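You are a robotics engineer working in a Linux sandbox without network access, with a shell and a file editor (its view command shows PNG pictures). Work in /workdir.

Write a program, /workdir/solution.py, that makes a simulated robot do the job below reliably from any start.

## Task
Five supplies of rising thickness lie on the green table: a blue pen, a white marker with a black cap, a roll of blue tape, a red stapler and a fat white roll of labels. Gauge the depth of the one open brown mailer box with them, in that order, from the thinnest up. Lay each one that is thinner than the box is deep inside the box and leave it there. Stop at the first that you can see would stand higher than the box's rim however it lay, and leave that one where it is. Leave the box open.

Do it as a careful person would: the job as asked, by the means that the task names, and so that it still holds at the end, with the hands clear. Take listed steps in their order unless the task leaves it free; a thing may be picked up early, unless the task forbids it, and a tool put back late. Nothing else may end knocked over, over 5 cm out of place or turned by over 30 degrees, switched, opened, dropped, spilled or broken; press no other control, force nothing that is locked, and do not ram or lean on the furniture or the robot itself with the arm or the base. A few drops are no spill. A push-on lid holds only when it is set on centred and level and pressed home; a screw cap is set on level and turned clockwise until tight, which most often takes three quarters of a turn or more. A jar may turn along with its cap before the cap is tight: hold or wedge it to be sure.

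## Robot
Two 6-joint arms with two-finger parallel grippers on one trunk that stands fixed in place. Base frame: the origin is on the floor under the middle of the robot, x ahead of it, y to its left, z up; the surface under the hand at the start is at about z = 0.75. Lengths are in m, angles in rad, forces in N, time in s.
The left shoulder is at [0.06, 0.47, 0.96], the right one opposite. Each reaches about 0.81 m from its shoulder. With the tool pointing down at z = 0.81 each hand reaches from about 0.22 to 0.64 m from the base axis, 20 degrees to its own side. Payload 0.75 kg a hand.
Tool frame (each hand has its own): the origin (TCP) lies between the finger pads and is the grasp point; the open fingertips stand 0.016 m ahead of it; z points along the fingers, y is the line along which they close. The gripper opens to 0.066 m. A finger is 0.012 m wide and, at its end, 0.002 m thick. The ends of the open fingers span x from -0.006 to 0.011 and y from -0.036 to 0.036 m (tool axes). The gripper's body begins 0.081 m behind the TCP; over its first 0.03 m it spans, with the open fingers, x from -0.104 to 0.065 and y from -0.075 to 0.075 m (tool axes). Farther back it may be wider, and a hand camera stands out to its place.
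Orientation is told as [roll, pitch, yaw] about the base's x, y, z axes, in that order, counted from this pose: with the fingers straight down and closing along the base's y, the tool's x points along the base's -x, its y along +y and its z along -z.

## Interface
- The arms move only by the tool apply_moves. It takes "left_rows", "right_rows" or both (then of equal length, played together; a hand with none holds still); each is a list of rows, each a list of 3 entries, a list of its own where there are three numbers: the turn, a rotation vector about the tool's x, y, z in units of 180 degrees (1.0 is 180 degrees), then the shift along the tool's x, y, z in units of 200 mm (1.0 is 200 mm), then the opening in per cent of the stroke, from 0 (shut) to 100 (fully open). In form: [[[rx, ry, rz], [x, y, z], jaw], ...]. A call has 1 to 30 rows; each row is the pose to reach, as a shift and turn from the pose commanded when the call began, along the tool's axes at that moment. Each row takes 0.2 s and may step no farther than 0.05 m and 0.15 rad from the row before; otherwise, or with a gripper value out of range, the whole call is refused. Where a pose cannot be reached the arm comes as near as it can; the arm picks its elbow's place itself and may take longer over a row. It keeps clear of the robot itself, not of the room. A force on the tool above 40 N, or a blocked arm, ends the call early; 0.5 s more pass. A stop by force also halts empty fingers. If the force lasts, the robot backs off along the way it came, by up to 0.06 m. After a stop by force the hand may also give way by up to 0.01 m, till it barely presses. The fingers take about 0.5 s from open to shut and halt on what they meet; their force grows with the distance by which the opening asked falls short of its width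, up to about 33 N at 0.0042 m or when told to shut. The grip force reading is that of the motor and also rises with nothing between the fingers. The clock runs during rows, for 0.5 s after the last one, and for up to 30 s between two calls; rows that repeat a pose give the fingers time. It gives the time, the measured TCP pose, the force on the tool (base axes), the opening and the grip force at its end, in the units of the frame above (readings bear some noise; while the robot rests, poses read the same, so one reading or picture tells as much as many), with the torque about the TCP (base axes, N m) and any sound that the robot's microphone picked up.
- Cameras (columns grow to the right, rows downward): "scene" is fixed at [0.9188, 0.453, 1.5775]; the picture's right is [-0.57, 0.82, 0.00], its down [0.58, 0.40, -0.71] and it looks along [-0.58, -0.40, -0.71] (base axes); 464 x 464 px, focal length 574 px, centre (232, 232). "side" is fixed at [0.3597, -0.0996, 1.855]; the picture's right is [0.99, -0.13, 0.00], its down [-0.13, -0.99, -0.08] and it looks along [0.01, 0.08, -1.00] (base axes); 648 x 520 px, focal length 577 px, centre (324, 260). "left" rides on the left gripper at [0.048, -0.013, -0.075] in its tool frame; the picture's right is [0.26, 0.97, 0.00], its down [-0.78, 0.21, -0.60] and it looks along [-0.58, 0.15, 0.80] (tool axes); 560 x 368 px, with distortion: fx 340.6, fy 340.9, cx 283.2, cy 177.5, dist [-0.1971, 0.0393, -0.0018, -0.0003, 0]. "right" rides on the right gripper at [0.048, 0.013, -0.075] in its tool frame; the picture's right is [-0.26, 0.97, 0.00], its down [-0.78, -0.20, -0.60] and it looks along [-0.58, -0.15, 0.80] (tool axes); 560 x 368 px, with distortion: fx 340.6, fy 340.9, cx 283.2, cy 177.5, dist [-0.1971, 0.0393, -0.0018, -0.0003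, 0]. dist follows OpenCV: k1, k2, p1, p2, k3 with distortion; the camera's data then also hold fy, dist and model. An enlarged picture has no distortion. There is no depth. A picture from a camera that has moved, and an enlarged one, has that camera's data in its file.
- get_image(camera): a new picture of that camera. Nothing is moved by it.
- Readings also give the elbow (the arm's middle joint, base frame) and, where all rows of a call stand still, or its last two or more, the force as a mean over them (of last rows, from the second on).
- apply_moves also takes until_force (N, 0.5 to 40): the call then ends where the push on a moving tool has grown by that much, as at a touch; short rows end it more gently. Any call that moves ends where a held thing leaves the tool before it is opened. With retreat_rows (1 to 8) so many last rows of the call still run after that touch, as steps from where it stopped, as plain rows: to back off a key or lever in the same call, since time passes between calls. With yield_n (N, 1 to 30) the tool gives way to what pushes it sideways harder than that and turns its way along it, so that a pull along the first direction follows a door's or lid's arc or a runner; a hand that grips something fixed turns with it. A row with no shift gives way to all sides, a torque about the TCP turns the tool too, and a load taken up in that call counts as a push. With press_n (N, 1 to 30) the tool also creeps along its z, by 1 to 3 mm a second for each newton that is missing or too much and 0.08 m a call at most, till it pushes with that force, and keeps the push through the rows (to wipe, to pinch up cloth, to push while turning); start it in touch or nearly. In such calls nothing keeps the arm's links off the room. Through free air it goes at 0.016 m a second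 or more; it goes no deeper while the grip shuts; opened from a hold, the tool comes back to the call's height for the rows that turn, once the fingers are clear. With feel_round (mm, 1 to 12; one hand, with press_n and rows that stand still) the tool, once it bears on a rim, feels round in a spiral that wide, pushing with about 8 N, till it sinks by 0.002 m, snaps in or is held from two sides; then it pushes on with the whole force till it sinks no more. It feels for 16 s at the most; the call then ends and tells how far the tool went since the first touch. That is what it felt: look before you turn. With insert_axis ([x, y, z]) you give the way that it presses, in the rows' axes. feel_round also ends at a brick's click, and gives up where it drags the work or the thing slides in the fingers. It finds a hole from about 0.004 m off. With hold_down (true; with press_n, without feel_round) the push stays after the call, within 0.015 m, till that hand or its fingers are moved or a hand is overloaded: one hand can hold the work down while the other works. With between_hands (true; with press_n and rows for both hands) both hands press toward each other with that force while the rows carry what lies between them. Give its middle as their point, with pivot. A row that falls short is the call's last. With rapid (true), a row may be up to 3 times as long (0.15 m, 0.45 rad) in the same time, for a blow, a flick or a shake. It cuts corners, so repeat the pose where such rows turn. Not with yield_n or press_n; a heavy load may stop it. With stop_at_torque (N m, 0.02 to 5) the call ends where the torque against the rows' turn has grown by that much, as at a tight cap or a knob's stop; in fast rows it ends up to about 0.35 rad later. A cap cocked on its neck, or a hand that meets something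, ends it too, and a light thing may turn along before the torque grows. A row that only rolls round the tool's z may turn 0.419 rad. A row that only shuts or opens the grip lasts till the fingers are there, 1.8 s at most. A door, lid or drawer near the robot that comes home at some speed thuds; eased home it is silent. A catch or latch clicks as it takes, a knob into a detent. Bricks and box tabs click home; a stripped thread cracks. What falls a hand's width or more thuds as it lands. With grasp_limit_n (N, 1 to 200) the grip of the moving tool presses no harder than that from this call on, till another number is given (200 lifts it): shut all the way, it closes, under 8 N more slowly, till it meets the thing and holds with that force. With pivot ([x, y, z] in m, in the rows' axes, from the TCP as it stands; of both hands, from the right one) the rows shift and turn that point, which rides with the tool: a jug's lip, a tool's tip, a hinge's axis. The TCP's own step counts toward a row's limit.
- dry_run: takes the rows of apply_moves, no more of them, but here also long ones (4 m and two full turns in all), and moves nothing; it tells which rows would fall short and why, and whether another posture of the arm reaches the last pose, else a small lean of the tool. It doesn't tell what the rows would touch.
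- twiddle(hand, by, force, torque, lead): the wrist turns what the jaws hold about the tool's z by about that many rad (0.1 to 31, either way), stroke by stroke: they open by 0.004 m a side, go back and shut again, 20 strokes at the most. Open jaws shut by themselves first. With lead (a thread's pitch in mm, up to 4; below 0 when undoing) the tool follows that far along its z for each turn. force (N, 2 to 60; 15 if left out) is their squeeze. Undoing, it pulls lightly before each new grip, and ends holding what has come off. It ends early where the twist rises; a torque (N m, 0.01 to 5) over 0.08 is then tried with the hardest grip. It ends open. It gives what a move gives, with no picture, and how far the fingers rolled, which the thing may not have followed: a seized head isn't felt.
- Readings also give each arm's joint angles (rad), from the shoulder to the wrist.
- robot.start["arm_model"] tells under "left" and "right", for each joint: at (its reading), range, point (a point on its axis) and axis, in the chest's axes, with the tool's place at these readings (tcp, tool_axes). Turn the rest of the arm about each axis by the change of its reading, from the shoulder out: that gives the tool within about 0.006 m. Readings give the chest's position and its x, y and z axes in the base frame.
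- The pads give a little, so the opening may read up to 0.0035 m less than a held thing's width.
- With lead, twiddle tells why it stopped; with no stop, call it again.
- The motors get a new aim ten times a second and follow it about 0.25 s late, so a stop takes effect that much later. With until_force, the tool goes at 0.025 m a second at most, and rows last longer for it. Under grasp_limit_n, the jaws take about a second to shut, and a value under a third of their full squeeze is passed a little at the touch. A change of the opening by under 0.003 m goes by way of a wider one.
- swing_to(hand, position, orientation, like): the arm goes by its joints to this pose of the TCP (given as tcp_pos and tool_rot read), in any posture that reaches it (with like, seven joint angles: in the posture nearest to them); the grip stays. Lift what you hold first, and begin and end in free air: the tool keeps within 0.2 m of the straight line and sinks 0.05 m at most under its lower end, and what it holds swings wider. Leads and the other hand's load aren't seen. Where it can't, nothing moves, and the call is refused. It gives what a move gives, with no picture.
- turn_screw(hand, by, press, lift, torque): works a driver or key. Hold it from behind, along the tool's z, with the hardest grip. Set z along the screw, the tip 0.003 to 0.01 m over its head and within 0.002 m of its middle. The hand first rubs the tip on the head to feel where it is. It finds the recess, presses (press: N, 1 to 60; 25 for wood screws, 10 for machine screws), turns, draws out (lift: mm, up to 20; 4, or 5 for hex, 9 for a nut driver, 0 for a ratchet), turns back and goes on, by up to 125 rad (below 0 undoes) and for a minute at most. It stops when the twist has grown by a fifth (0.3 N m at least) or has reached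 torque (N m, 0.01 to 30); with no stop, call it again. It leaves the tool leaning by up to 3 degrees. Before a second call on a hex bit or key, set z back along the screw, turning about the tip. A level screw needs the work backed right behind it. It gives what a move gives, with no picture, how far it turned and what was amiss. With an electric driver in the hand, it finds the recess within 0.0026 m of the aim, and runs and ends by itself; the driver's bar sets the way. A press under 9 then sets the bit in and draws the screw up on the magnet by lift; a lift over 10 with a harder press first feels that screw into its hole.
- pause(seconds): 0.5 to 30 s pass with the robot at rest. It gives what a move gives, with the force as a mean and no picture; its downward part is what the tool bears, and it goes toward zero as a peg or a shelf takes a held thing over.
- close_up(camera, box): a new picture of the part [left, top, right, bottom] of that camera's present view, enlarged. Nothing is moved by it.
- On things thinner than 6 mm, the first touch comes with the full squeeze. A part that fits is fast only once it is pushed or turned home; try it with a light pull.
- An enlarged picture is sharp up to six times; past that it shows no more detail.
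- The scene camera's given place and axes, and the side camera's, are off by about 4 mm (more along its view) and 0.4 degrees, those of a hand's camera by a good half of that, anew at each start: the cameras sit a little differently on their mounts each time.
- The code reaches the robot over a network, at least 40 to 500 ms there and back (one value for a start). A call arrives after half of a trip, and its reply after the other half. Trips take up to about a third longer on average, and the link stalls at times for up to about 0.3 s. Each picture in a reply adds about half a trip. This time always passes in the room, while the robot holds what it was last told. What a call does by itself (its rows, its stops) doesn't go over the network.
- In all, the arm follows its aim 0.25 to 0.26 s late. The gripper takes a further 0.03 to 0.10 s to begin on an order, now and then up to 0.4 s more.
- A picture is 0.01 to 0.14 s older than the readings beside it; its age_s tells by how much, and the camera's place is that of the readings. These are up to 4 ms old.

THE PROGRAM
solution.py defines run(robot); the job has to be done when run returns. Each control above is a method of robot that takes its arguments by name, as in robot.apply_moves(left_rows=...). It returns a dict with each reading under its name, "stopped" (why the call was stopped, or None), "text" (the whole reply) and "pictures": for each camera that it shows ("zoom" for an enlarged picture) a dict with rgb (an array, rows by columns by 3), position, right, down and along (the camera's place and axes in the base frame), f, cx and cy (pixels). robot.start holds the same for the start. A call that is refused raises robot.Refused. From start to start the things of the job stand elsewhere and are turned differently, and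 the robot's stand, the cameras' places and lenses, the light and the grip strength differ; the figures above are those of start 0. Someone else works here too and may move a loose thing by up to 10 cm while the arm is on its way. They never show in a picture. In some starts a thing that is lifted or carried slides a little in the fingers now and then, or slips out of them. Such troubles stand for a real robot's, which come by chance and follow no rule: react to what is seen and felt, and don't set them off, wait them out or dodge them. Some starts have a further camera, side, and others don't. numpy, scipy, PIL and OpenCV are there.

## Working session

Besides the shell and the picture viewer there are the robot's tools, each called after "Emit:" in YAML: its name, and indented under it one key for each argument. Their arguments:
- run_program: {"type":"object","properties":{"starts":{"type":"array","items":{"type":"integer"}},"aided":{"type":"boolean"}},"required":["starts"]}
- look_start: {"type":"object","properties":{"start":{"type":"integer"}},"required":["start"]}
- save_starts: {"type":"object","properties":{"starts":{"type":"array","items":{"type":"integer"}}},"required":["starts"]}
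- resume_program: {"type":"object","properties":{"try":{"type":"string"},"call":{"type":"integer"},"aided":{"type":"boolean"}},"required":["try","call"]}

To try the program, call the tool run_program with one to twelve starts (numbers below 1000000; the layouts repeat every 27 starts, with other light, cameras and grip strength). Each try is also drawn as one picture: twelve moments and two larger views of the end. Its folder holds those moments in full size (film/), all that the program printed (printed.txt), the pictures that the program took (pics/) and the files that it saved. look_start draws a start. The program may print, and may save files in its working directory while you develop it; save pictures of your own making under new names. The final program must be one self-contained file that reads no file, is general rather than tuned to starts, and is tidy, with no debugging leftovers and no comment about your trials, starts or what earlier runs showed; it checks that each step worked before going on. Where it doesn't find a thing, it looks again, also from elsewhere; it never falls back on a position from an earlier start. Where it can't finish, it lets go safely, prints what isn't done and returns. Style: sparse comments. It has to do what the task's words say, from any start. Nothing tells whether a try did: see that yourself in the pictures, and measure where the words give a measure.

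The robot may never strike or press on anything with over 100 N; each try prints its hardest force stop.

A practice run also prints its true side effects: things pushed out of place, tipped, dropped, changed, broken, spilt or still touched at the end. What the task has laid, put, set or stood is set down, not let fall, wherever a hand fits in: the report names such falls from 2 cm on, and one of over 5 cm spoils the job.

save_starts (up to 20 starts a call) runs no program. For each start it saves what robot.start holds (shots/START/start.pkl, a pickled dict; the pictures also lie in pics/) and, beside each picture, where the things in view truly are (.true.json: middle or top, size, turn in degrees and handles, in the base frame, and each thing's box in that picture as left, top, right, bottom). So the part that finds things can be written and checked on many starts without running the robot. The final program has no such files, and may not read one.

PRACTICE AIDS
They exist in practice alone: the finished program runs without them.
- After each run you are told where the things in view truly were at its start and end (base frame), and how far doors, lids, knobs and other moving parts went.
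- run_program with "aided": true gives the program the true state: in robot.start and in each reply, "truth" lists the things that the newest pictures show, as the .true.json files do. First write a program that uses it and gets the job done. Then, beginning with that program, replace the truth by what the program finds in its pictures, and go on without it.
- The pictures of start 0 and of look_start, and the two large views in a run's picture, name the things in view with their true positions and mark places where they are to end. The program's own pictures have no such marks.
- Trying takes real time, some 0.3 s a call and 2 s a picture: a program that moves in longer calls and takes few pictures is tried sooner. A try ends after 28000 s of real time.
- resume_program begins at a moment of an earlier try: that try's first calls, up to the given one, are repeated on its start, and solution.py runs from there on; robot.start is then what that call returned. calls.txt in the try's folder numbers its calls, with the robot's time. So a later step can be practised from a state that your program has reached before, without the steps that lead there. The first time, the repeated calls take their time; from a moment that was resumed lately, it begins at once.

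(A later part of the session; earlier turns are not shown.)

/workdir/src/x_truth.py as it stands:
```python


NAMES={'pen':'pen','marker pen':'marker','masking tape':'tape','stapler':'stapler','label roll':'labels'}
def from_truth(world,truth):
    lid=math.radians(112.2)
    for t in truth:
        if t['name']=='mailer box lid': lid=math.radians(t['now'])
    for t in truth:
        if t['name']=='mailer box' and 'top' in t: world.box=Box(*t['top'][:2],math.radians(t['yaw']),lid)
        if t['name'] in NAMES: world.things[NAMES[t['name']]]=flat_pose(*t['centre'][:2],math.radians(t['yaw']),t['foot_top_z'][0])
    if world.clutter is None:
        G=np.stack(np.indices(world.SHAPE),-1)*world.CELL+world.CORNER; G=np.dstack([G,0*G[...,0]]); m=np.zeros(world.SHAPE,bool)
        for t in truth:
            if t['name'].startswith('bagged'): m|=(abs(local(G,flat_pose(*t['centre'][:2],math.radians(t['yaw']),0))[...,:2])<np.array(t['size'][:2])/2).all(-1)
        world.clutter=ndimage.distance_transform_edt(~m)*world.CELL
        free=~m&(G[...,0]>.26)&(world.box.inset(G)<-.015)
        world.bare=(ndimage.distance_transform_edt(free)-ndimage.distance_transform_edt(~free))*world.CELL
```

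```bash
cd /workdir && ls && wc -l src/* && cat mk.sh && cat src/a_kin.py src/b_world.py
```

```text
an1.py
an2.py
cal1.pkl
cal1.py
cal2.py
dev.py
feas.py
feas2.py
mk.sh
mont.py
ov.py
ov2.py
ov3.py
ov4.py
ov5.py
pics
runs
shots
show.sh
solution.py
src
start0
t_hard.py
t_plan.py
t_route.py
tab.py
tab2.py
v
  134 src/a_kin.py
  271 src/b_world.py
  218 src/c_plan.py
  137 src/e_arm.py
   52 src/x_exp3.py
   73 src/x_job.py
   17 src/x_truth.py
  902 total
cat src/a_kin.py src/b_world.py src/c_plan.py src/e_arm.py src/x_truth.py src/x_job.py > solution.py; python -c "import solution"
import math

import cv2
import numpy as np
from scipy import ndimage
from scipy.optimize import least_squares
from scipy.spatial.transform import Rotation

TABLE = 0.75
UP = np.array([0.0, 0.0, 1.0])
DOWN = np.diag([-1.0, 1.0, -1.0])


def turn(axis, angle):
    angle = np.asarray(angle, float)
    i, j = (axis + 1) % 3, (axis + 2) % 3
    R = np.zeros(angle.shape + (3, 3))
    R[..., axis, axis] = 1
    R[..., i, i] = R[..., j, j] = np.cos(angle)
    R[..., j, i] = np.sin(angle)
    R[..., i, j] = -R[..., j, i]
    return R


def rotvec(R):
    return Rotation.from_matrix(R).as_rotvec()


def rotmat(v):
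    return Rotation.from_rotvec(v).as_matrix()


def wrap(angle, period=2 * math.pi):
    return (angle + period / 2) % period - period / 2


def norm(v):
    return np.linalg.norm(v, axis=-1)


def apply(R, v):
    return np.einsum("...ij,...j->...i", R, v)


# ---------------------------------------------------------------- arms

SIDE = {"left": 1, "right": -1}
OTHER = {"left": "right", "right": "left"}
UPPER, FORE, HAND, CRANK = 0.3058, 0.3, 0.1998, 0.196
TIP, STROKE = 0.016, 0.066
FLANGE = np.array([[0.0, 0, 1], [0, 1, 0], [-1, 0, 0]])
Q_LOW = np.array([-2.2, -1.2, 0.38, -2.2, 0.3, -2.9])
Q_HIGH = np.array([2.2, 1.205, 2.75, 2.2, 2.05, 2.9])


def shoulder(hand):
    return np.array([0.06, 0.47 * SIDE[hand], 0.96])


def links(hand, q):
    """Origin and axes of the upper arm, forearm, wrist link and tool at joint angles q."""
    a, s, e, r, w, t = np.moveaxis(np.asarray(q, float), -1, 0)
    heading = turn(2, a)
    upper = heading @ turn(1, s + CRANK - math.pi / 2)
    elbow = shoulder(hand) + UPPER * upper[..., 0]
    fore = heading @ turn(1, s + e - math.pi / 2) @ turn(0, r)
    wrist = elbow + FORE * fore[..., 0]
    link = fore @ turn(1, w)
    return (elbow, upper), (wrist, fore), (wrist, link), (wrist + HAND * link[..., 0], link @ turn(0, t) @ FLANGE)


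def forward(hand, q):
    return links(hand, q)[3]


def inverse(hand, p, R):
    """Elbow-up joint angles for a tool pose, and whether they are usable."""
    d = p - HAND * R[..., 2] - shoulder(hand)
    a = np.arctan2(d[..., 1], d[..., 0])
    length = norm(d)
    bend = np.arccos(np.clip((length ** 2 - UPPER ** 2 - FORE ** 2) / (2 * UPPER * FORE), -1, 1))
    s = (np.arctan2(norm(d[..., :2]), d[..., 2]) - CRANK
         - np.arctan2(FORE * np.sin(bend), UPPER + FORE * np.cos(bend)))
    e = bend + CRANK
    M = np.swapaxes(turn(2, a) @ turn(1, s + e - math.pi / 2), -1, -2) @ R @ FLANGE.T
    q = np.stack([a, s, e, np.arctan2(M[..., 1, 0], -M[..., 2, 0]),
                  np.arccos(np.clip(M[..., 0, 0], -1, 1)),
                  np.arctan2(M[..., 0, 1], M[..., 0, 2])], -1)
    return q, np.all((q > Q_LOW) & (q < Q_HIGH), -1)


def tool_spheres(hand, gap):
    """Rows of x, y, z, radius in the tool frame; the fingers come first."""
    balls = []
    for s in (-1, 1):
        for x0, x1, z, r in ((-0.003, 0.008, 0.013, 0.003), (-0.006, 0.01, 0.001, 0.006),
                             (-0.01, 0.013, -0.015, 0.0095), (-0.014, 0.016, -0.036, 0.015),
                             (-0.006, 0.006, -0.06, 0.016)):
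            balls += [(x, s * (gap / 2 + min(r, 0.015)), z, r) for x in (x0, x1)]
    for s in (-1, 1):
        for x, y in ((0.008, 0.064), (0.014, 0.04), (0.019, 0.014)):
            balls += [(k * x, s * y, -0.086, 0.016) for k in (-1, 1)]
        balls += [(-0.106, s * 0.008, -0.116, 0.021), (-0.086, s * 0.008, -0.129, 0.021)]
    balls += [(0.055, -0.015 * SIDE[hand], -0.084, 0.013), (-0.05, 0, -0.128, 0.017), (0, 0, -0.114, 0.031)]
    return np.array(balls)


FINGERS = 20
LINK_SPHERES = (
    np.array([(0, 0, 0, 0.055), (-0.05, 0, 0, 0.05), (-0.11, 0, 0, 0.04), (-0.17, 0, 0, 0.04)]),
    np.array([(0, 0.015, 0, 0.021), (0, -0.015, 0, 0.021), (-0.005, 0, 0, 0.028), (-0.03, 0, 0, 0.028),
              (-0.058, 0, 0, 0.028), (-0.085, 0, 0, 0.028), (-0.064, -0.023, 0, 0.027),
              (-0.085, -0.023, 0, 0.027), (-0.115, 0, 0, 0.026), (-0.14, 0, 0, 0.026), (-0.165, 0, 0, 0.026),
              (-0.19, 0, 0, 0.026), (-0.215, 0, 0, 0.028), (-0.245, 0, 0, 0.04), (-0.27, 0, 0, 0.048)]),
    np.array([(0.025, 0.013, 0, 0.02), (0.025, -0.013, 0, 0.02), (0.052, 0.011, 0.002, 0.023),
              (0.052, -0.011, 0.002, 0.023), (0.048, 0, 0.02, 0.023)]))


def arm_spheres(hand, q, tool):
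    frames = links(hand, q)[::-1]
    parts = (tool,) + LINK_SPHERES[::-1]
    centres = [p[:, None] + balls[:, :3] @ np.swapaxes(R, 1, 2) for (p, R), balls in zip(frames, parts)]
    return np.concatenate(centres, 1), np.concatenate([balls[:, 3] for balls in parts])


def joints_of(reading, hand):
    a, s, _, e, r, w, t = reading[hand + "_joint angles"]
    k = -SIDE[hand]
    return np.array([k * a, s, e, k * r, w, k * t])


def pose_of(reading, hand):
    R = Rotation.from_euler("xyz", reading[hand + "_tool_rot"]).as_matrix() @ DOWN
    return np.array(reading[hand + "_tcp_pos"]), R


# ---------------------------------------------------------------- things

FLOOR, RIM = TABLE + 0.003, TABLE + 0.084
INNER = np.array([0.162, 0.1405])
HINGE = np.array([0.0, 0.151, TABLE + 0.082])
LID_MARGIN = 0.014
ORDER = ("pen", "marker", "tape", "stapler", "labels")
SIZE = {"pen": (0.142, 0.011, 0.01), "marker": (0.135, 0.019, 0.018), "tape": (0.112, 0.112, 0.025),
        "stapler": (0.15, 0.038, 0.058), "labels": (0.09, 0.09, 0.106)}
BORE = {"tape": 0.038, "labels": 0.0}


def slab(P, low, high):
    gaps = [np.maximum(low[i] - P[..., i], P[..., i] - high[i]) for i in range(len(low))]
    outside = np.sqrt(sum(np.maximum(g, 0) ** 2 for g in gaps))
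    return outside + np.minimum(np.maximum.reduce(gaps), 0)


def thing_distance(name, P):
    """Signed distance of points in the thing's frame, whose origin is under its middle."""
    length, width, height = SIZE[name]
    if name in BORE:
        flat = np.stack([np.hypot(P[..., 0], P[..., 1]), P[..., 2]], -1)
        return slab(flat, (BORE[name] or -1, 0), (length / 2, height))
    return slab(P, (-length / 2, -width / 2, 0), (length / 2, width / 2, height))


def thing_spheres(name):
    length, width, height = SIZE[name]
    if name in BORE:
        r = height / 2
        return np.array([((length / 2 - r) * math.cos(a), (length / 2 - r) * math.sin(a), r, r)
                         for a in np.arange(14) * math.pi / 7])
    r = min(width, height) / 2
    return np.array([(x, 0, z, r) for z in sorted({r, height - r})
                     for x in np.linspace(r - length / 2, length / 2 - r, 7)])


def local(P, pose):
    return (P - pose[0]) @ pose[1]


def flat_pose(x, y, yaw, z=TABLE):
    return np.array([x, y, z]), turn(2, yaw)


def lid_axes(angle):
    """Columns: along the hinge, up the lid, and out of its inner face."""
    c, s = math.cos(angle), math.sin(angle)
    return np.array([[1, 0, 0], [0, -c, -s], [0, s, -c]])


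class Box:
    """The open mailer: x runs along the hinge and y toward it."""
    STEP, CORNER, SHAPE = 0.005, np.array([0, -0.27, TABLE - 0.02]), (62, 142, 116)
    fields = {}

    def __init__(self, x, y, yaw, lid):
        self.state = np.array([x, y, yaw, lid])
        self.pose = flat_pose(x, y, yaw, 0.0)

    @staticmethod
    def body_distance(Q):
        return np.minimum.reduce([slab(Q, (0.162, -0.152, 0), (0.176, 0.151, RIM)),
                                  slab(Q, (-1, -0.146, 0), (0.176, -0.1405, RIM)),
                                  slab(Q, (-1, 0.1405, 0), (0.176, 0.151, RIM))])

    @staticmethod
    def lid_distance(Q, angle):
        L = (Q - HINGE) @ lid_axes(angle)
        return np.minimum.reduce([slab(L, (-1, 0, -0.003), (0.17, 0.302, 0.002)),
                                  slab(L, (-1, 0.302, -0.003), (0.18, 0.38, 0.002)),
                                  slab(L, (0.165, 0, 0), (0.17, 0.295, 0.068)),
                                  slab(L, (0.176, 0.302, 0), (0.18, 0.365, 0.07))])

    @classmethod
    def field(cls, degrees):
        """Distance to the box; the lid falls flat if it is nudged, so it counts as thicker than it is."""
        if degrees not in cls.fields:
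            Q = np.stack(np.indices(cls.SHAPE, np.float32), -1) * cls.STEP + cls.CORNER
            lid = cls.lid_distance(Q, math.radians(degrees)) - LID_MARGIN
            cls.fields[degrees] = np.minimum(cls.body_distance(Q), lid).astype(np.float32)
        return cls.fields[degrees]

    def distance(self, P):
        Q = local(P, self.pose)
        Q[..., 0] = abs(Q[..., 0])
        index = np.moveaxis((Q - self.CORNER) / self.STEP, -1, 0)
        return ndimage.map_coordinates(self.field(round(math.degrees(self.state[3]))), index,
                                       order=1, mode="nearest")

    def inset(self, P):
        """How far points are inside the walls, seen from above."""
        return np.min(INNER - abs(local(P, self.pose)[..., :2]), -1)


class World:
    """What the arms must keep clear of."""
    CELL, CORNER, SHAPE = 0.005, np.array([0.1, -0.8]), (180, 320)
    CLUTTER_TOP = TABLE + 0.085

    def __init__(self):
        self.box = None
        self.things = {}
        self.clutter = None
        self.arms = {}

    def lookup(self, grid, P):
        index = np.moveaxis((P[..., :2] - self.CORNER) / self.CELL, -1, 0)
        return ndimage.map_coordinates(grid, index, order=1, mode="nearest")

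    def fixed_distance(self, P):
        return np.minimum(self.box.distance(P), slab(P, (-0.3, -0.6, 0), (0.18, 0.6, TABLE + 0.083)) + 0.006)

    def other_arm_distance(self, hand, P):
        balls = self.arms[OTHER[hand]]
        gaps = (P * P).sum(-1)[..., None] - 2 * P @ balls[:, :3].T + (balls[:, :3] ** 2).sum(1)
        return (np.sqrt(abs(gaps)) - balls[:, 3]).min(-1)

    def loose_distance(self, P, skip=()):
        d = np.full(P.shape[:-1], 0.2)
        for name, pose in self.things.items():
            if name not in skip:
                d = np.minimum(d, thing_distance(name, local(P, pose)))
        if self.clutter is not None:
            beside, above = self.lookup(self.clutter, P), P[..., 2] - self.CLUTTER_TOP
            d = np.minimum(d, slab(np.stack([beside, above], -1), (-9, -9), (0, 0)))
        return d

    def set_arm(self, hand, q):
        (elbow, _), (wrist, _), _, (p, R) = links(hand, q)
        balls = [(*(p + R @ c), r) for c, r in (((0, 0, -0.03), 0.06), ((0, 0, -0.1), 0.085),
                                                ((-0.09, 0, -0.12), 0.045))]
        balls += [(*c, 0.055) for c in np.linspace(wrist, elbow, 4)]
        balls += [(*shoulder(hand), 0.1), (*(shoulder(hand) + elbow) / 2, 0.07)]
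        self.arms[hand] = np.array(balls)


# ---------------------------------------------------------------- paths

LEVER = np.array([0.5, 0.5, 0.35, 0.2, 0.22, 0.12])
BRACKET = np.array([[-0.106, 0, -0.116], [-0.086, 0, -0.129]])


def self_clearance(hand, q):
    """Gap between the gripper's bracket and the forearm, and between the hand and its own base."""
    _, (wrist, fore), _, (p, R) = links(hand, q)
    P = (p[:, None] + BRACKET @ np.swapaxes(R, 1, 2) - wrist[:, None]) @ fore
    bracket = slab(P, (-0.3, -0.045, -0.022), (0, 0.022, 0.022)).min(1) - 0.01
    body = p - 0.1 * R[..., 2]
    return np.minimum(bracket, norm((body - shoulder(hand))[:, :2]) - 0.17)


class Space:
    """Clearance of one arm, with what it carries, as a function of its joint angles."""

    def __init__(self, world, hand, gap=STROKE, load=None):
        self.world, self.hand = world, hand
        self.tool = tool_spheres(hand, gap)
        self.skip, self.up = (), None
        if load:
            name, (p, R) = load
            balls = thing_spheres(name)
            self.tool = np.vstack([self.tool, np.c_[balls[:, :3] @ R.T + p, balls[:, 3]]])
            self.skip, self.up = (name,), R[:, 2]

    def gaps(self, q):
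        C, r = arm_spheres(self.hand, q, self.tool)
        d = np.minimum(self.world.fixed_distance(C), self.world.other_arm_distance(self.hand, C))
        n = len(self.tool)
        low = np.minimum(self.world.loose_distance(C[:, :n], self.skip), C[:, :n, 2] - FLOOR)
        d[:, :n] = np.minimum(d[:, :n], low + 0.008)
        return np.c_[d - r, self_clearance(self.hand, q) + 0.015]

    def clearance(self, q):
        return self.gaps(np.atleast_2d(q)).min(1)

    def strain(self, q):
        gaps = self.gaps(q)
        cost = (np.maximum(0.05 - gaps, 0) ** 3).sum(1) * 600 + np.maximum(0.03 - gaps.min(1), 0) ** 2 * 600
        R = forward(self.hand, q)[1]
        up = -R[:, 2, 2] if self.up is None else R[:, 2] @ self.up
        return cost + (1 - up) ** 2 * (0.02 if self.up is None else 0.15)


def resample(path, step=None, count=None):
    along = np.r_[0, np.cumsum(norm(np.diff(path, axis=0) * LEVER) + 1e-9)]
    at = np.linspace(0, along[-1], count or int(along[-1] / step) + 2)
    return np.stack([np.interp(at, along, path[:, j]) for j in range(6)], 1)


def connect(space, start, goal, need, rng, tries=900):
    """Two random trees grown toward each other; None if they do not meet."""
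    def grow(tree, target, reach):
        nodes, parents = tree
        i = int(np.argmin(norm((np.array(nodes) - target) * LEVER)))
        line = resample(np.array([nodes[i], target]), 0.012)[1:]
        part = line[:reach]
        blocked = np.flatnonzero(space.clearance(part) < need)
        n = blocked[0] if len(blocked) else len(part)
        for k in sorted({*range(3, n, 4), n - 1} - {-1}):
            nodes.append(line[k])
            parents.append(i)
            i = len(nodes) - 1
        return n > 0, n == len(line)

    def branch(tree):
        i, out = len(tree[0]) - 1, []
        while i >= 0:
            out.append(tree[0][i])
            i = tree[1][i]
        return out

    trees = ([start], [-1]), ([goal], [-1])
    if grow(trees[0], goal, 999)[1]:
        return np.array([start, goal])
    for k in range(tries):
        a, b = trees[k % 2], trees[1 - k % 2]
        seed = a[0][rng.integers(len(a[0]))]
        target = np.clip(seed + rng.normal(size=6) * rng.choice([0.02, 0.06, 0.15]) / LEVER, Q_LOW, Q_HIGH)
        if grow(a, target, 16)[0] and grow(b, a[0][-1], 999)[1]:
            return np.array(branch(trees[0])[::-1] + branch(trees[1]))
    return None


def relax(space, path, need):
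    """Shorten a path and push it away from obstacles."""
    def merit(q):
        return space.strain(q).mean() + 0.02 * len(q) * ((np.diff(q, axis=0) * LEVER) ** 2).sum()

    path = resample(path, 0.012)
    for rounds in range(3):
        q = resample(path, count=int(np.clip(len(resample(path, 0.018)), 6, 60)))
        n = len(q) - 2
        smooth = np.linalg.inv(2.2 * np.eye(n) - np.eye(n, k=1) - np.eye(n, k=-1))
        value, step = merit(q), 0.02
        for _ in range(22):
            probes = q[1:-1] + np.r_[np.zeros((1, 6)), np.diag(0.001 / LEVER)][:, None]
            costs = space.strain(probes.reshape(-1, 6)).reshape(7, n)
            slope = (costs[1:] - costs[0]).T / 0.001 / len(q) - 0.04 * len(q) * np.diff(q, 2, axis=0) * LEVER
            way = smooth @ slope
            way /= norm(way).max() + 1e-12
            while step > 3e-4:
                trial = q.copy()
                trial[1:-1] = np.clip(q[1:-1] - step * way / LEVER, Q_LOW, Q_HIGH)
                new = merit(trial)
                if new < value and space.clearance(resample(trial, 0.01)).min() > need - 0.002:
                    q, value, step, path = trial, new, min(step * 1.6, 0.05), trial
                    break
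                step /= 2
            else:
                break
    return path, value


def route(space, start, goal, rng):
    ends = space.clearance(np.array([start, goal])).min()
    for need in (min(0.022, ends - 0.002), min(0.012, ends - 0.004), min(0.004, ends - 0.007)):
        found = []
        for _ in range(3):
            path = connect(space, start, goal, need, rng)
            if path is None:
                break
            found.append(relax(space, path, need))
            if len(path) == 2:
                break
        if found:
            return min(found, key=lambda f: f[1])[0]
    return None
```

```bash
cd /workdir && cat src/c_plan.py
```

```text
# ---------------------------------------------------------------- grasps and places

# A carry is one row of numbers: which hand, how it grips, and how the thing lies when let go.
WHICH, RELAY, FLIP, LEVEL, ALONG, LEAN, ROUND, AT_X, AT_Y, YAW, SLOPE, ROLL, LIFT = range(13)
SPAN = {"pen": (1, 1, 1, 0, 0.045, 0.9, 0, 0.16, 0.14, 3.2, 0.6, 1.1, 0.03),
        "marker": (1, 1, 1, 0, 0.04, 0.9, 0, 0.16, 0.14, 3.2, 0.6, 1.1, 0.03),
        "tape": (1, 1, 1, 1, 0, 0.65, 3.2, 0.16, 0.14, 3.2, 0.6, 0.6, 0.03),
        "stapler": (1, 1, 1, 1, 0.035, 0.9, 0, 0.16, 0.14, 3.2, 0.5, 0.1, 0.025)}
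TIP_HEIGHT = {"pen": (0, 0), "marker": (0, 0), "tape": (0, 0.006), "stapler": (0, 0.024)}
WIDTH = {"pen": 0.01, "marker": 0.018, "tape": 0.018, "stapler": 0.038}
OPEN = {"pen": 0.046, "marker": 0.054, "tape": 0.054, "stapler": STROKE}
LET_GO = 0.018
RELAY_COST = 1.2
FALL = 0.014


def hand_of(carry):
    return "left" if carry[WHICH] > 0 else "right"


def tip_height(name, X):
    return np.where(X[..., LEVEL] > 0, *TIP_HEIGHT[name][::-1])


def grip_pose(name, X):
    """The tool's pose in the frame of the thing that it holds."""
    lean, height = X[..., LEAN], tip_height(name, X)
    R = turn(1, lean) @ DOWN @ turn(2, math.pi * (X[..., FLIP] > 0))
    tip = np.stack([X[..., ALONG], 0 * lean, height + 0.007 * abs(np.sin(lean))], -1)
    if name == "tape":
        tip[..., 1] = (SIZE[name][0] / 2 + BORE[name]) / 2
        tip[..., 0] = -np.tan(lean) * (SIZE[name][2] - height) / 2
    return tip - TIP * R[..., 2], R


def compose(a, b):
    return a[0] + apply(a[1], b[0]), a[1] @ b[1]


def invert(pose):
    R = np.swapaxes(pose[1], -1, -2)
    return -apply(R, pose[0]), R


def placed(balls, pose):
    return pose[0][..., None, :] + balls[:, :3] @ np.swapaxes(pose[1], -1, -2)


def pick_pose(name, X, pose):
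    if name in BORE:
        pose = pose[0], turn(2, X[..., ROUND])
    return compose(pose, grip_pose(name, X))


def laying(name, X, site):
    """The tool's and the thing's pose at release, the thing's pose at rest, and how far its middle sinks."""
    length, width, height = SIZE[name]
    R = site[1] @ turn(2, X[..., YAW]) @ turn(0, X[..., ROLL]) @ turn(1, X[..., SLOPE])
    up = abs(R[..., 2, :])
    if name in BORE:
        under = length / 2 * norm(up[..., :2]) + height / 2 * up[..., 2]
    elif name == "stapler":
        under = up @ np.array(SIZE[name]) / 2
    else:
        under = length / 2 * up[..., 0] + height / 2 * norm(up[..., 1:])
    p, G = compose((-R[..., 2] * height / 2, R), grip_pose(name, X))
    corners = np.array([(x, y * (WIDTH[name] + LET_GO) / 2, TIP) for x in (-0.006, 0.008) for y in (-1, 1)])
    rise = np.maximum(under + np.maximum(X[..., LIFT], 0), -0.002 - placed(corners, (p, G))[..., 2].min(-1))
    foot = site[0] + (X[..., [AT_X, AT_Y, AT_Y]] @ (site[1] * (1, 1, 0)).T - p + 0.05 * G[..., 2]) * (1, 1, 0)
    middle = foot + rise[..., None] * UP
    rest = foot, turn(2, np.arctan2(R[..., 1, 0], R[..., 0, 0]))
    return (middle + p, G), (middle - R[..., 2] * height / 2, R), rest, rise - height / 2


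def worry(gap, wanted):
    t = np.maximum(1 - gap / wanted, 0)
    return 8 * np.minimum(t, 1) ** 3 + 24 * np.maximum(t - 1, 0)


def crowding(first, first_rest, second, second_rest, second_tool):
    """Cost of a thing lying in the way of a later thing or of the hand that brings it."""
    cost = 0
    for balls, pose, wanted in ((thing_spheres(second), second_rest, 0.025),
                                (tool_spheres("left", WIDTH[second] + LET_GO), second_tool, 0.022)):
        C = (placed(balls, pose) - first_rest[0][..., None, :]) @ first_rest[1]
        cost = cost + worry((thing_distance(first, C) - balls[:, 3]).min(-1), wanted)
    return cost


class Planner:
    """Chooses hand, grip and place for each thing by a stochastic search."""

    def __init__(self, world, rng):
        self.world, self.rng = world, rng
        self.plans = {}

    def posture_cost(self, name, X, pose, gap, floor):
        cost = np.zeros(len(X))
        for hand, sign in SIDE.items():
            mine = (X[:, WHICH] > 0) == (sign > 0)
            if not mine.any():
                continue
            p, R = pose[0][mine], pose[1][mine]
            q, _ = inverse(hand, p, R)
            margin = np.minimum(q - Q_LOW, Q_HIGH - q)
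            beyond = norm(p - HAND * R[..., 2] - shoulder(hand)) - (UPPER + FORE - 0.012)
            tool = tool_spheres(hand, gap)
            C, r = arm_spheres(hand, q, tool)
            n = len(tool)
            fixed = np.minimum((self.world.fixed_distance(C) - r).min(1),
                               (self.world.box.distance(C[:, :n] + 0.035 * UP) - r[:n]).min(1))
            cost[mine] = (worry(fixed, 0.04) + worry(self_clearance(hand, q), 0.01)
                          + 0.5 * worry(np.delete(margin, 2, 1).min(1), 0.15) + worry(margin[:, 2] + 0.1, 0.1)
                          + np.maximum(beyond, 0) ** 1.5 * 1500
                          + worry((self.world.loose_distance(C[:, :n], (name,)) - r[:n]).min(1), 0.022)
                          + worry((C[:, FINGERS:, 2] - r[FINGERS:]).min(1) - floor, 0.025))
        return cost

    def grip_cost(self, name, X):
        body = np.vstack([tool_spheres(hand, 0)[FINGERS:] for hand in SIDE])
        C = placed(body, grip_pose(name, X))
        lever = X[:, ALONG] / {"pen": 0.07, "marker": 0.06}.get(name, 0.03)
        return (worry((thing_distance(name, C) - body[:, 3]).min(1), 0.012) + lever ** 2 + 0.4 * X[:, LEAN] ** 2
                + 0.5 * worry((C[..., 2] - body[:, 3]).min(1), 0.025) + 0.4 * (X[:, LEVEL] > 0))

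    def pick_cost(self, name, X, pose):
        return self.posture_cost(name, X, pick_pose(name, X, pose), OPEN[name], TABLE)

    def lay_cost(self, name, X, site):
        tool, pose, rest, fall = laying(name, X, site)
        balls = thing_spheres(name)
        C = placed(balls, pose)
        return (self.posture_cost(name, X, tool, WIDTH[name] + LET_GO, site[0][2])
                + worry((self.world.loose_distance(C, (name,)) - balls[:, 3]).min(1), 0.025)
                + worry((self.world.box.distance(C) - balls[:, 3]).min(1), 0.028)
                + 0.6 * (fall / FALL) ** 2 + 10 * fall + 300 * np.maximum(fall - FALL, 0)
                + 8 * np.maximum(X[:, LIFT], 0) + 0.2 * X[:, ROLL] ** 2), tool, rest

    def site(self):
        p, R = self.world.box.pose
        return p + FLOOR * UP, R

    def carry_cost(self, name, X, others):
        cost, tool, rest = self.lay_cost(name, X, self.site())
        balls = thing_spheres(name)
        cost += worry((self.world.box.inset(placed(balls, rest)) - balls[:, 3]).min(1), 0.015)
        for other, (other_tool, _, other_rest, _) in others.items():
            pair = (name, rest, other, other_rest, other_tool), (other, other_rest, name, rest, tool)
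            cost += crowding(*pair[ORDER.index(other) < ORDER.index(name)])
        direct = X[:, RELAY] <= 0
        cost[~direct] += RELAY_COST
        if direct.any():
            cost[direct] += self.pick_cost(name, X[direct], self.world.things[name])
        return cost + self.grip_cost(name, X)

    def minimise(self, cost, span, known=None):
        """Random starts, thinned out while each is refined by an evolution strategy."""
        X = self.rng.uniform(-span, span, (6000, len(span)))
        X[:, [SLOPE, LIFT]] *= 0.25
        X[:, ROLL] *= 0.6
        f = np.concatenate([cost(part) for part in np.split(X, 6)])
        group = (X[:, :LEVEL] > 0) @ 2 ** np.arange(LEVEL)
        kinds = np.unique(group)
        X = X[np.concatenate([np.argsort(f + 1e9 * (group != k))[:48 // len(kinds)] for k in kinds])]
        if known is not None:
            X = np.vstack([X, known, known * np.where(np.arange(len(span)) == RELAY, -1, 1)])
        scale = span * (np.arange(len(span)) >= ALONG)
        scale[[ROUND, YAW]] *= 0.5
        limit = np.where(np.isin(np.arange(len(span)), (ROUND, YAW)), np.inf, span)
        weights = np.log(5.5 / np.arange(1, 6))
        weights /= weights.sum()
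        best, value = X.copy(), cost(X)
        spread = np.tile(np.eye(len(span)) * 0.17 ** 2, (len(X), 1, 1))
        for keep, rounds in ((len(X), 12), (20, 14), (6, 24)):
            order = np.argsort(value)[:keep]
            X, best, value, spread = X[order], best[order], value[order], spread[order]
            each = np.arange(len(X))
            for _ in range(rounds):
                steps = self.rng.normal(size=(len(X), 18, len(span))) @ np.swapaxes(np.linalg.cholesky(spread), 1, 2)
                Y = np.clip(X[:, None] + steps * scale, -limit, limit)
                f = cost(Y.reshape(-1, len(span))).reshape(Y.shape[:2])
                top = np.argsort(f, 1)[:, :5]
                better = f[each, top[:, 0]] < value
                best[better], value[better] = Y[each, top[:, 0]][better], f[each, top[:, 0]][better]
                steps = steps[each[:, None], top]
                X = weights @ Y[each[:, None], top]
                spread = 0.75 * spread + 0.25 * np.swapaxes(steps, 1, 2) * weights @ steps
        return best[value.argmin()], value.min()

    def plan(self, names):
        """Carries into the box for all these things, the bulky ones first; returns that of the first name."""
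        fresh = any(name not in self.plans for name in names)
        for name in (names[::-1] * 2 if fresh else names[::-1]):
            others = {n: laying(n, self.plans[n], self.site()) for n in names if n != name and n in self.plans}
            self.plans[name], _ = self.minimise(lambda X: self.carry_cost(name, X, others),
                                                np.array(SPAN[name], float), self.plans.get(name))
        return self.plans[names[0]]

    def relay(self, name, onward):
        """A carry to a bare part of the table from where the onward carry can take the thing."""
        site = flat_pose(0.36, 0, 0)
        span = np.array(SPAN[name], float)
        span[[RELAY, AT_X, AT_Y, SLOPE, ROLL, LIFT]] = 0, 0.2, 0.42, 0, 0, 0
        balls = thing_spheres(name)

        def cost(X):
            lay, _, rest = self.lay_cost(name, X, site)
            bare = (self.world.lookup(self.world.bare, placed(balls, rest)) - balls[:, 3]).min(1)
            Y = np.tile(onward, (len(X), 1))
            taken = []
            for Y[:, ROUND] in np.arange(6) * math.pi / 3 if name in BORE else [0]:
                taken.append(self.pick_cost(name, Y, rest))
            return (self.grip_cost(name, X) + self.pick_cost(name, X, self.world.things[name])
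                    + lay + worry(bare, 0.03) + 1.5 * np.min(taken, 0))

        return *self.minimise(cost, span), site
```

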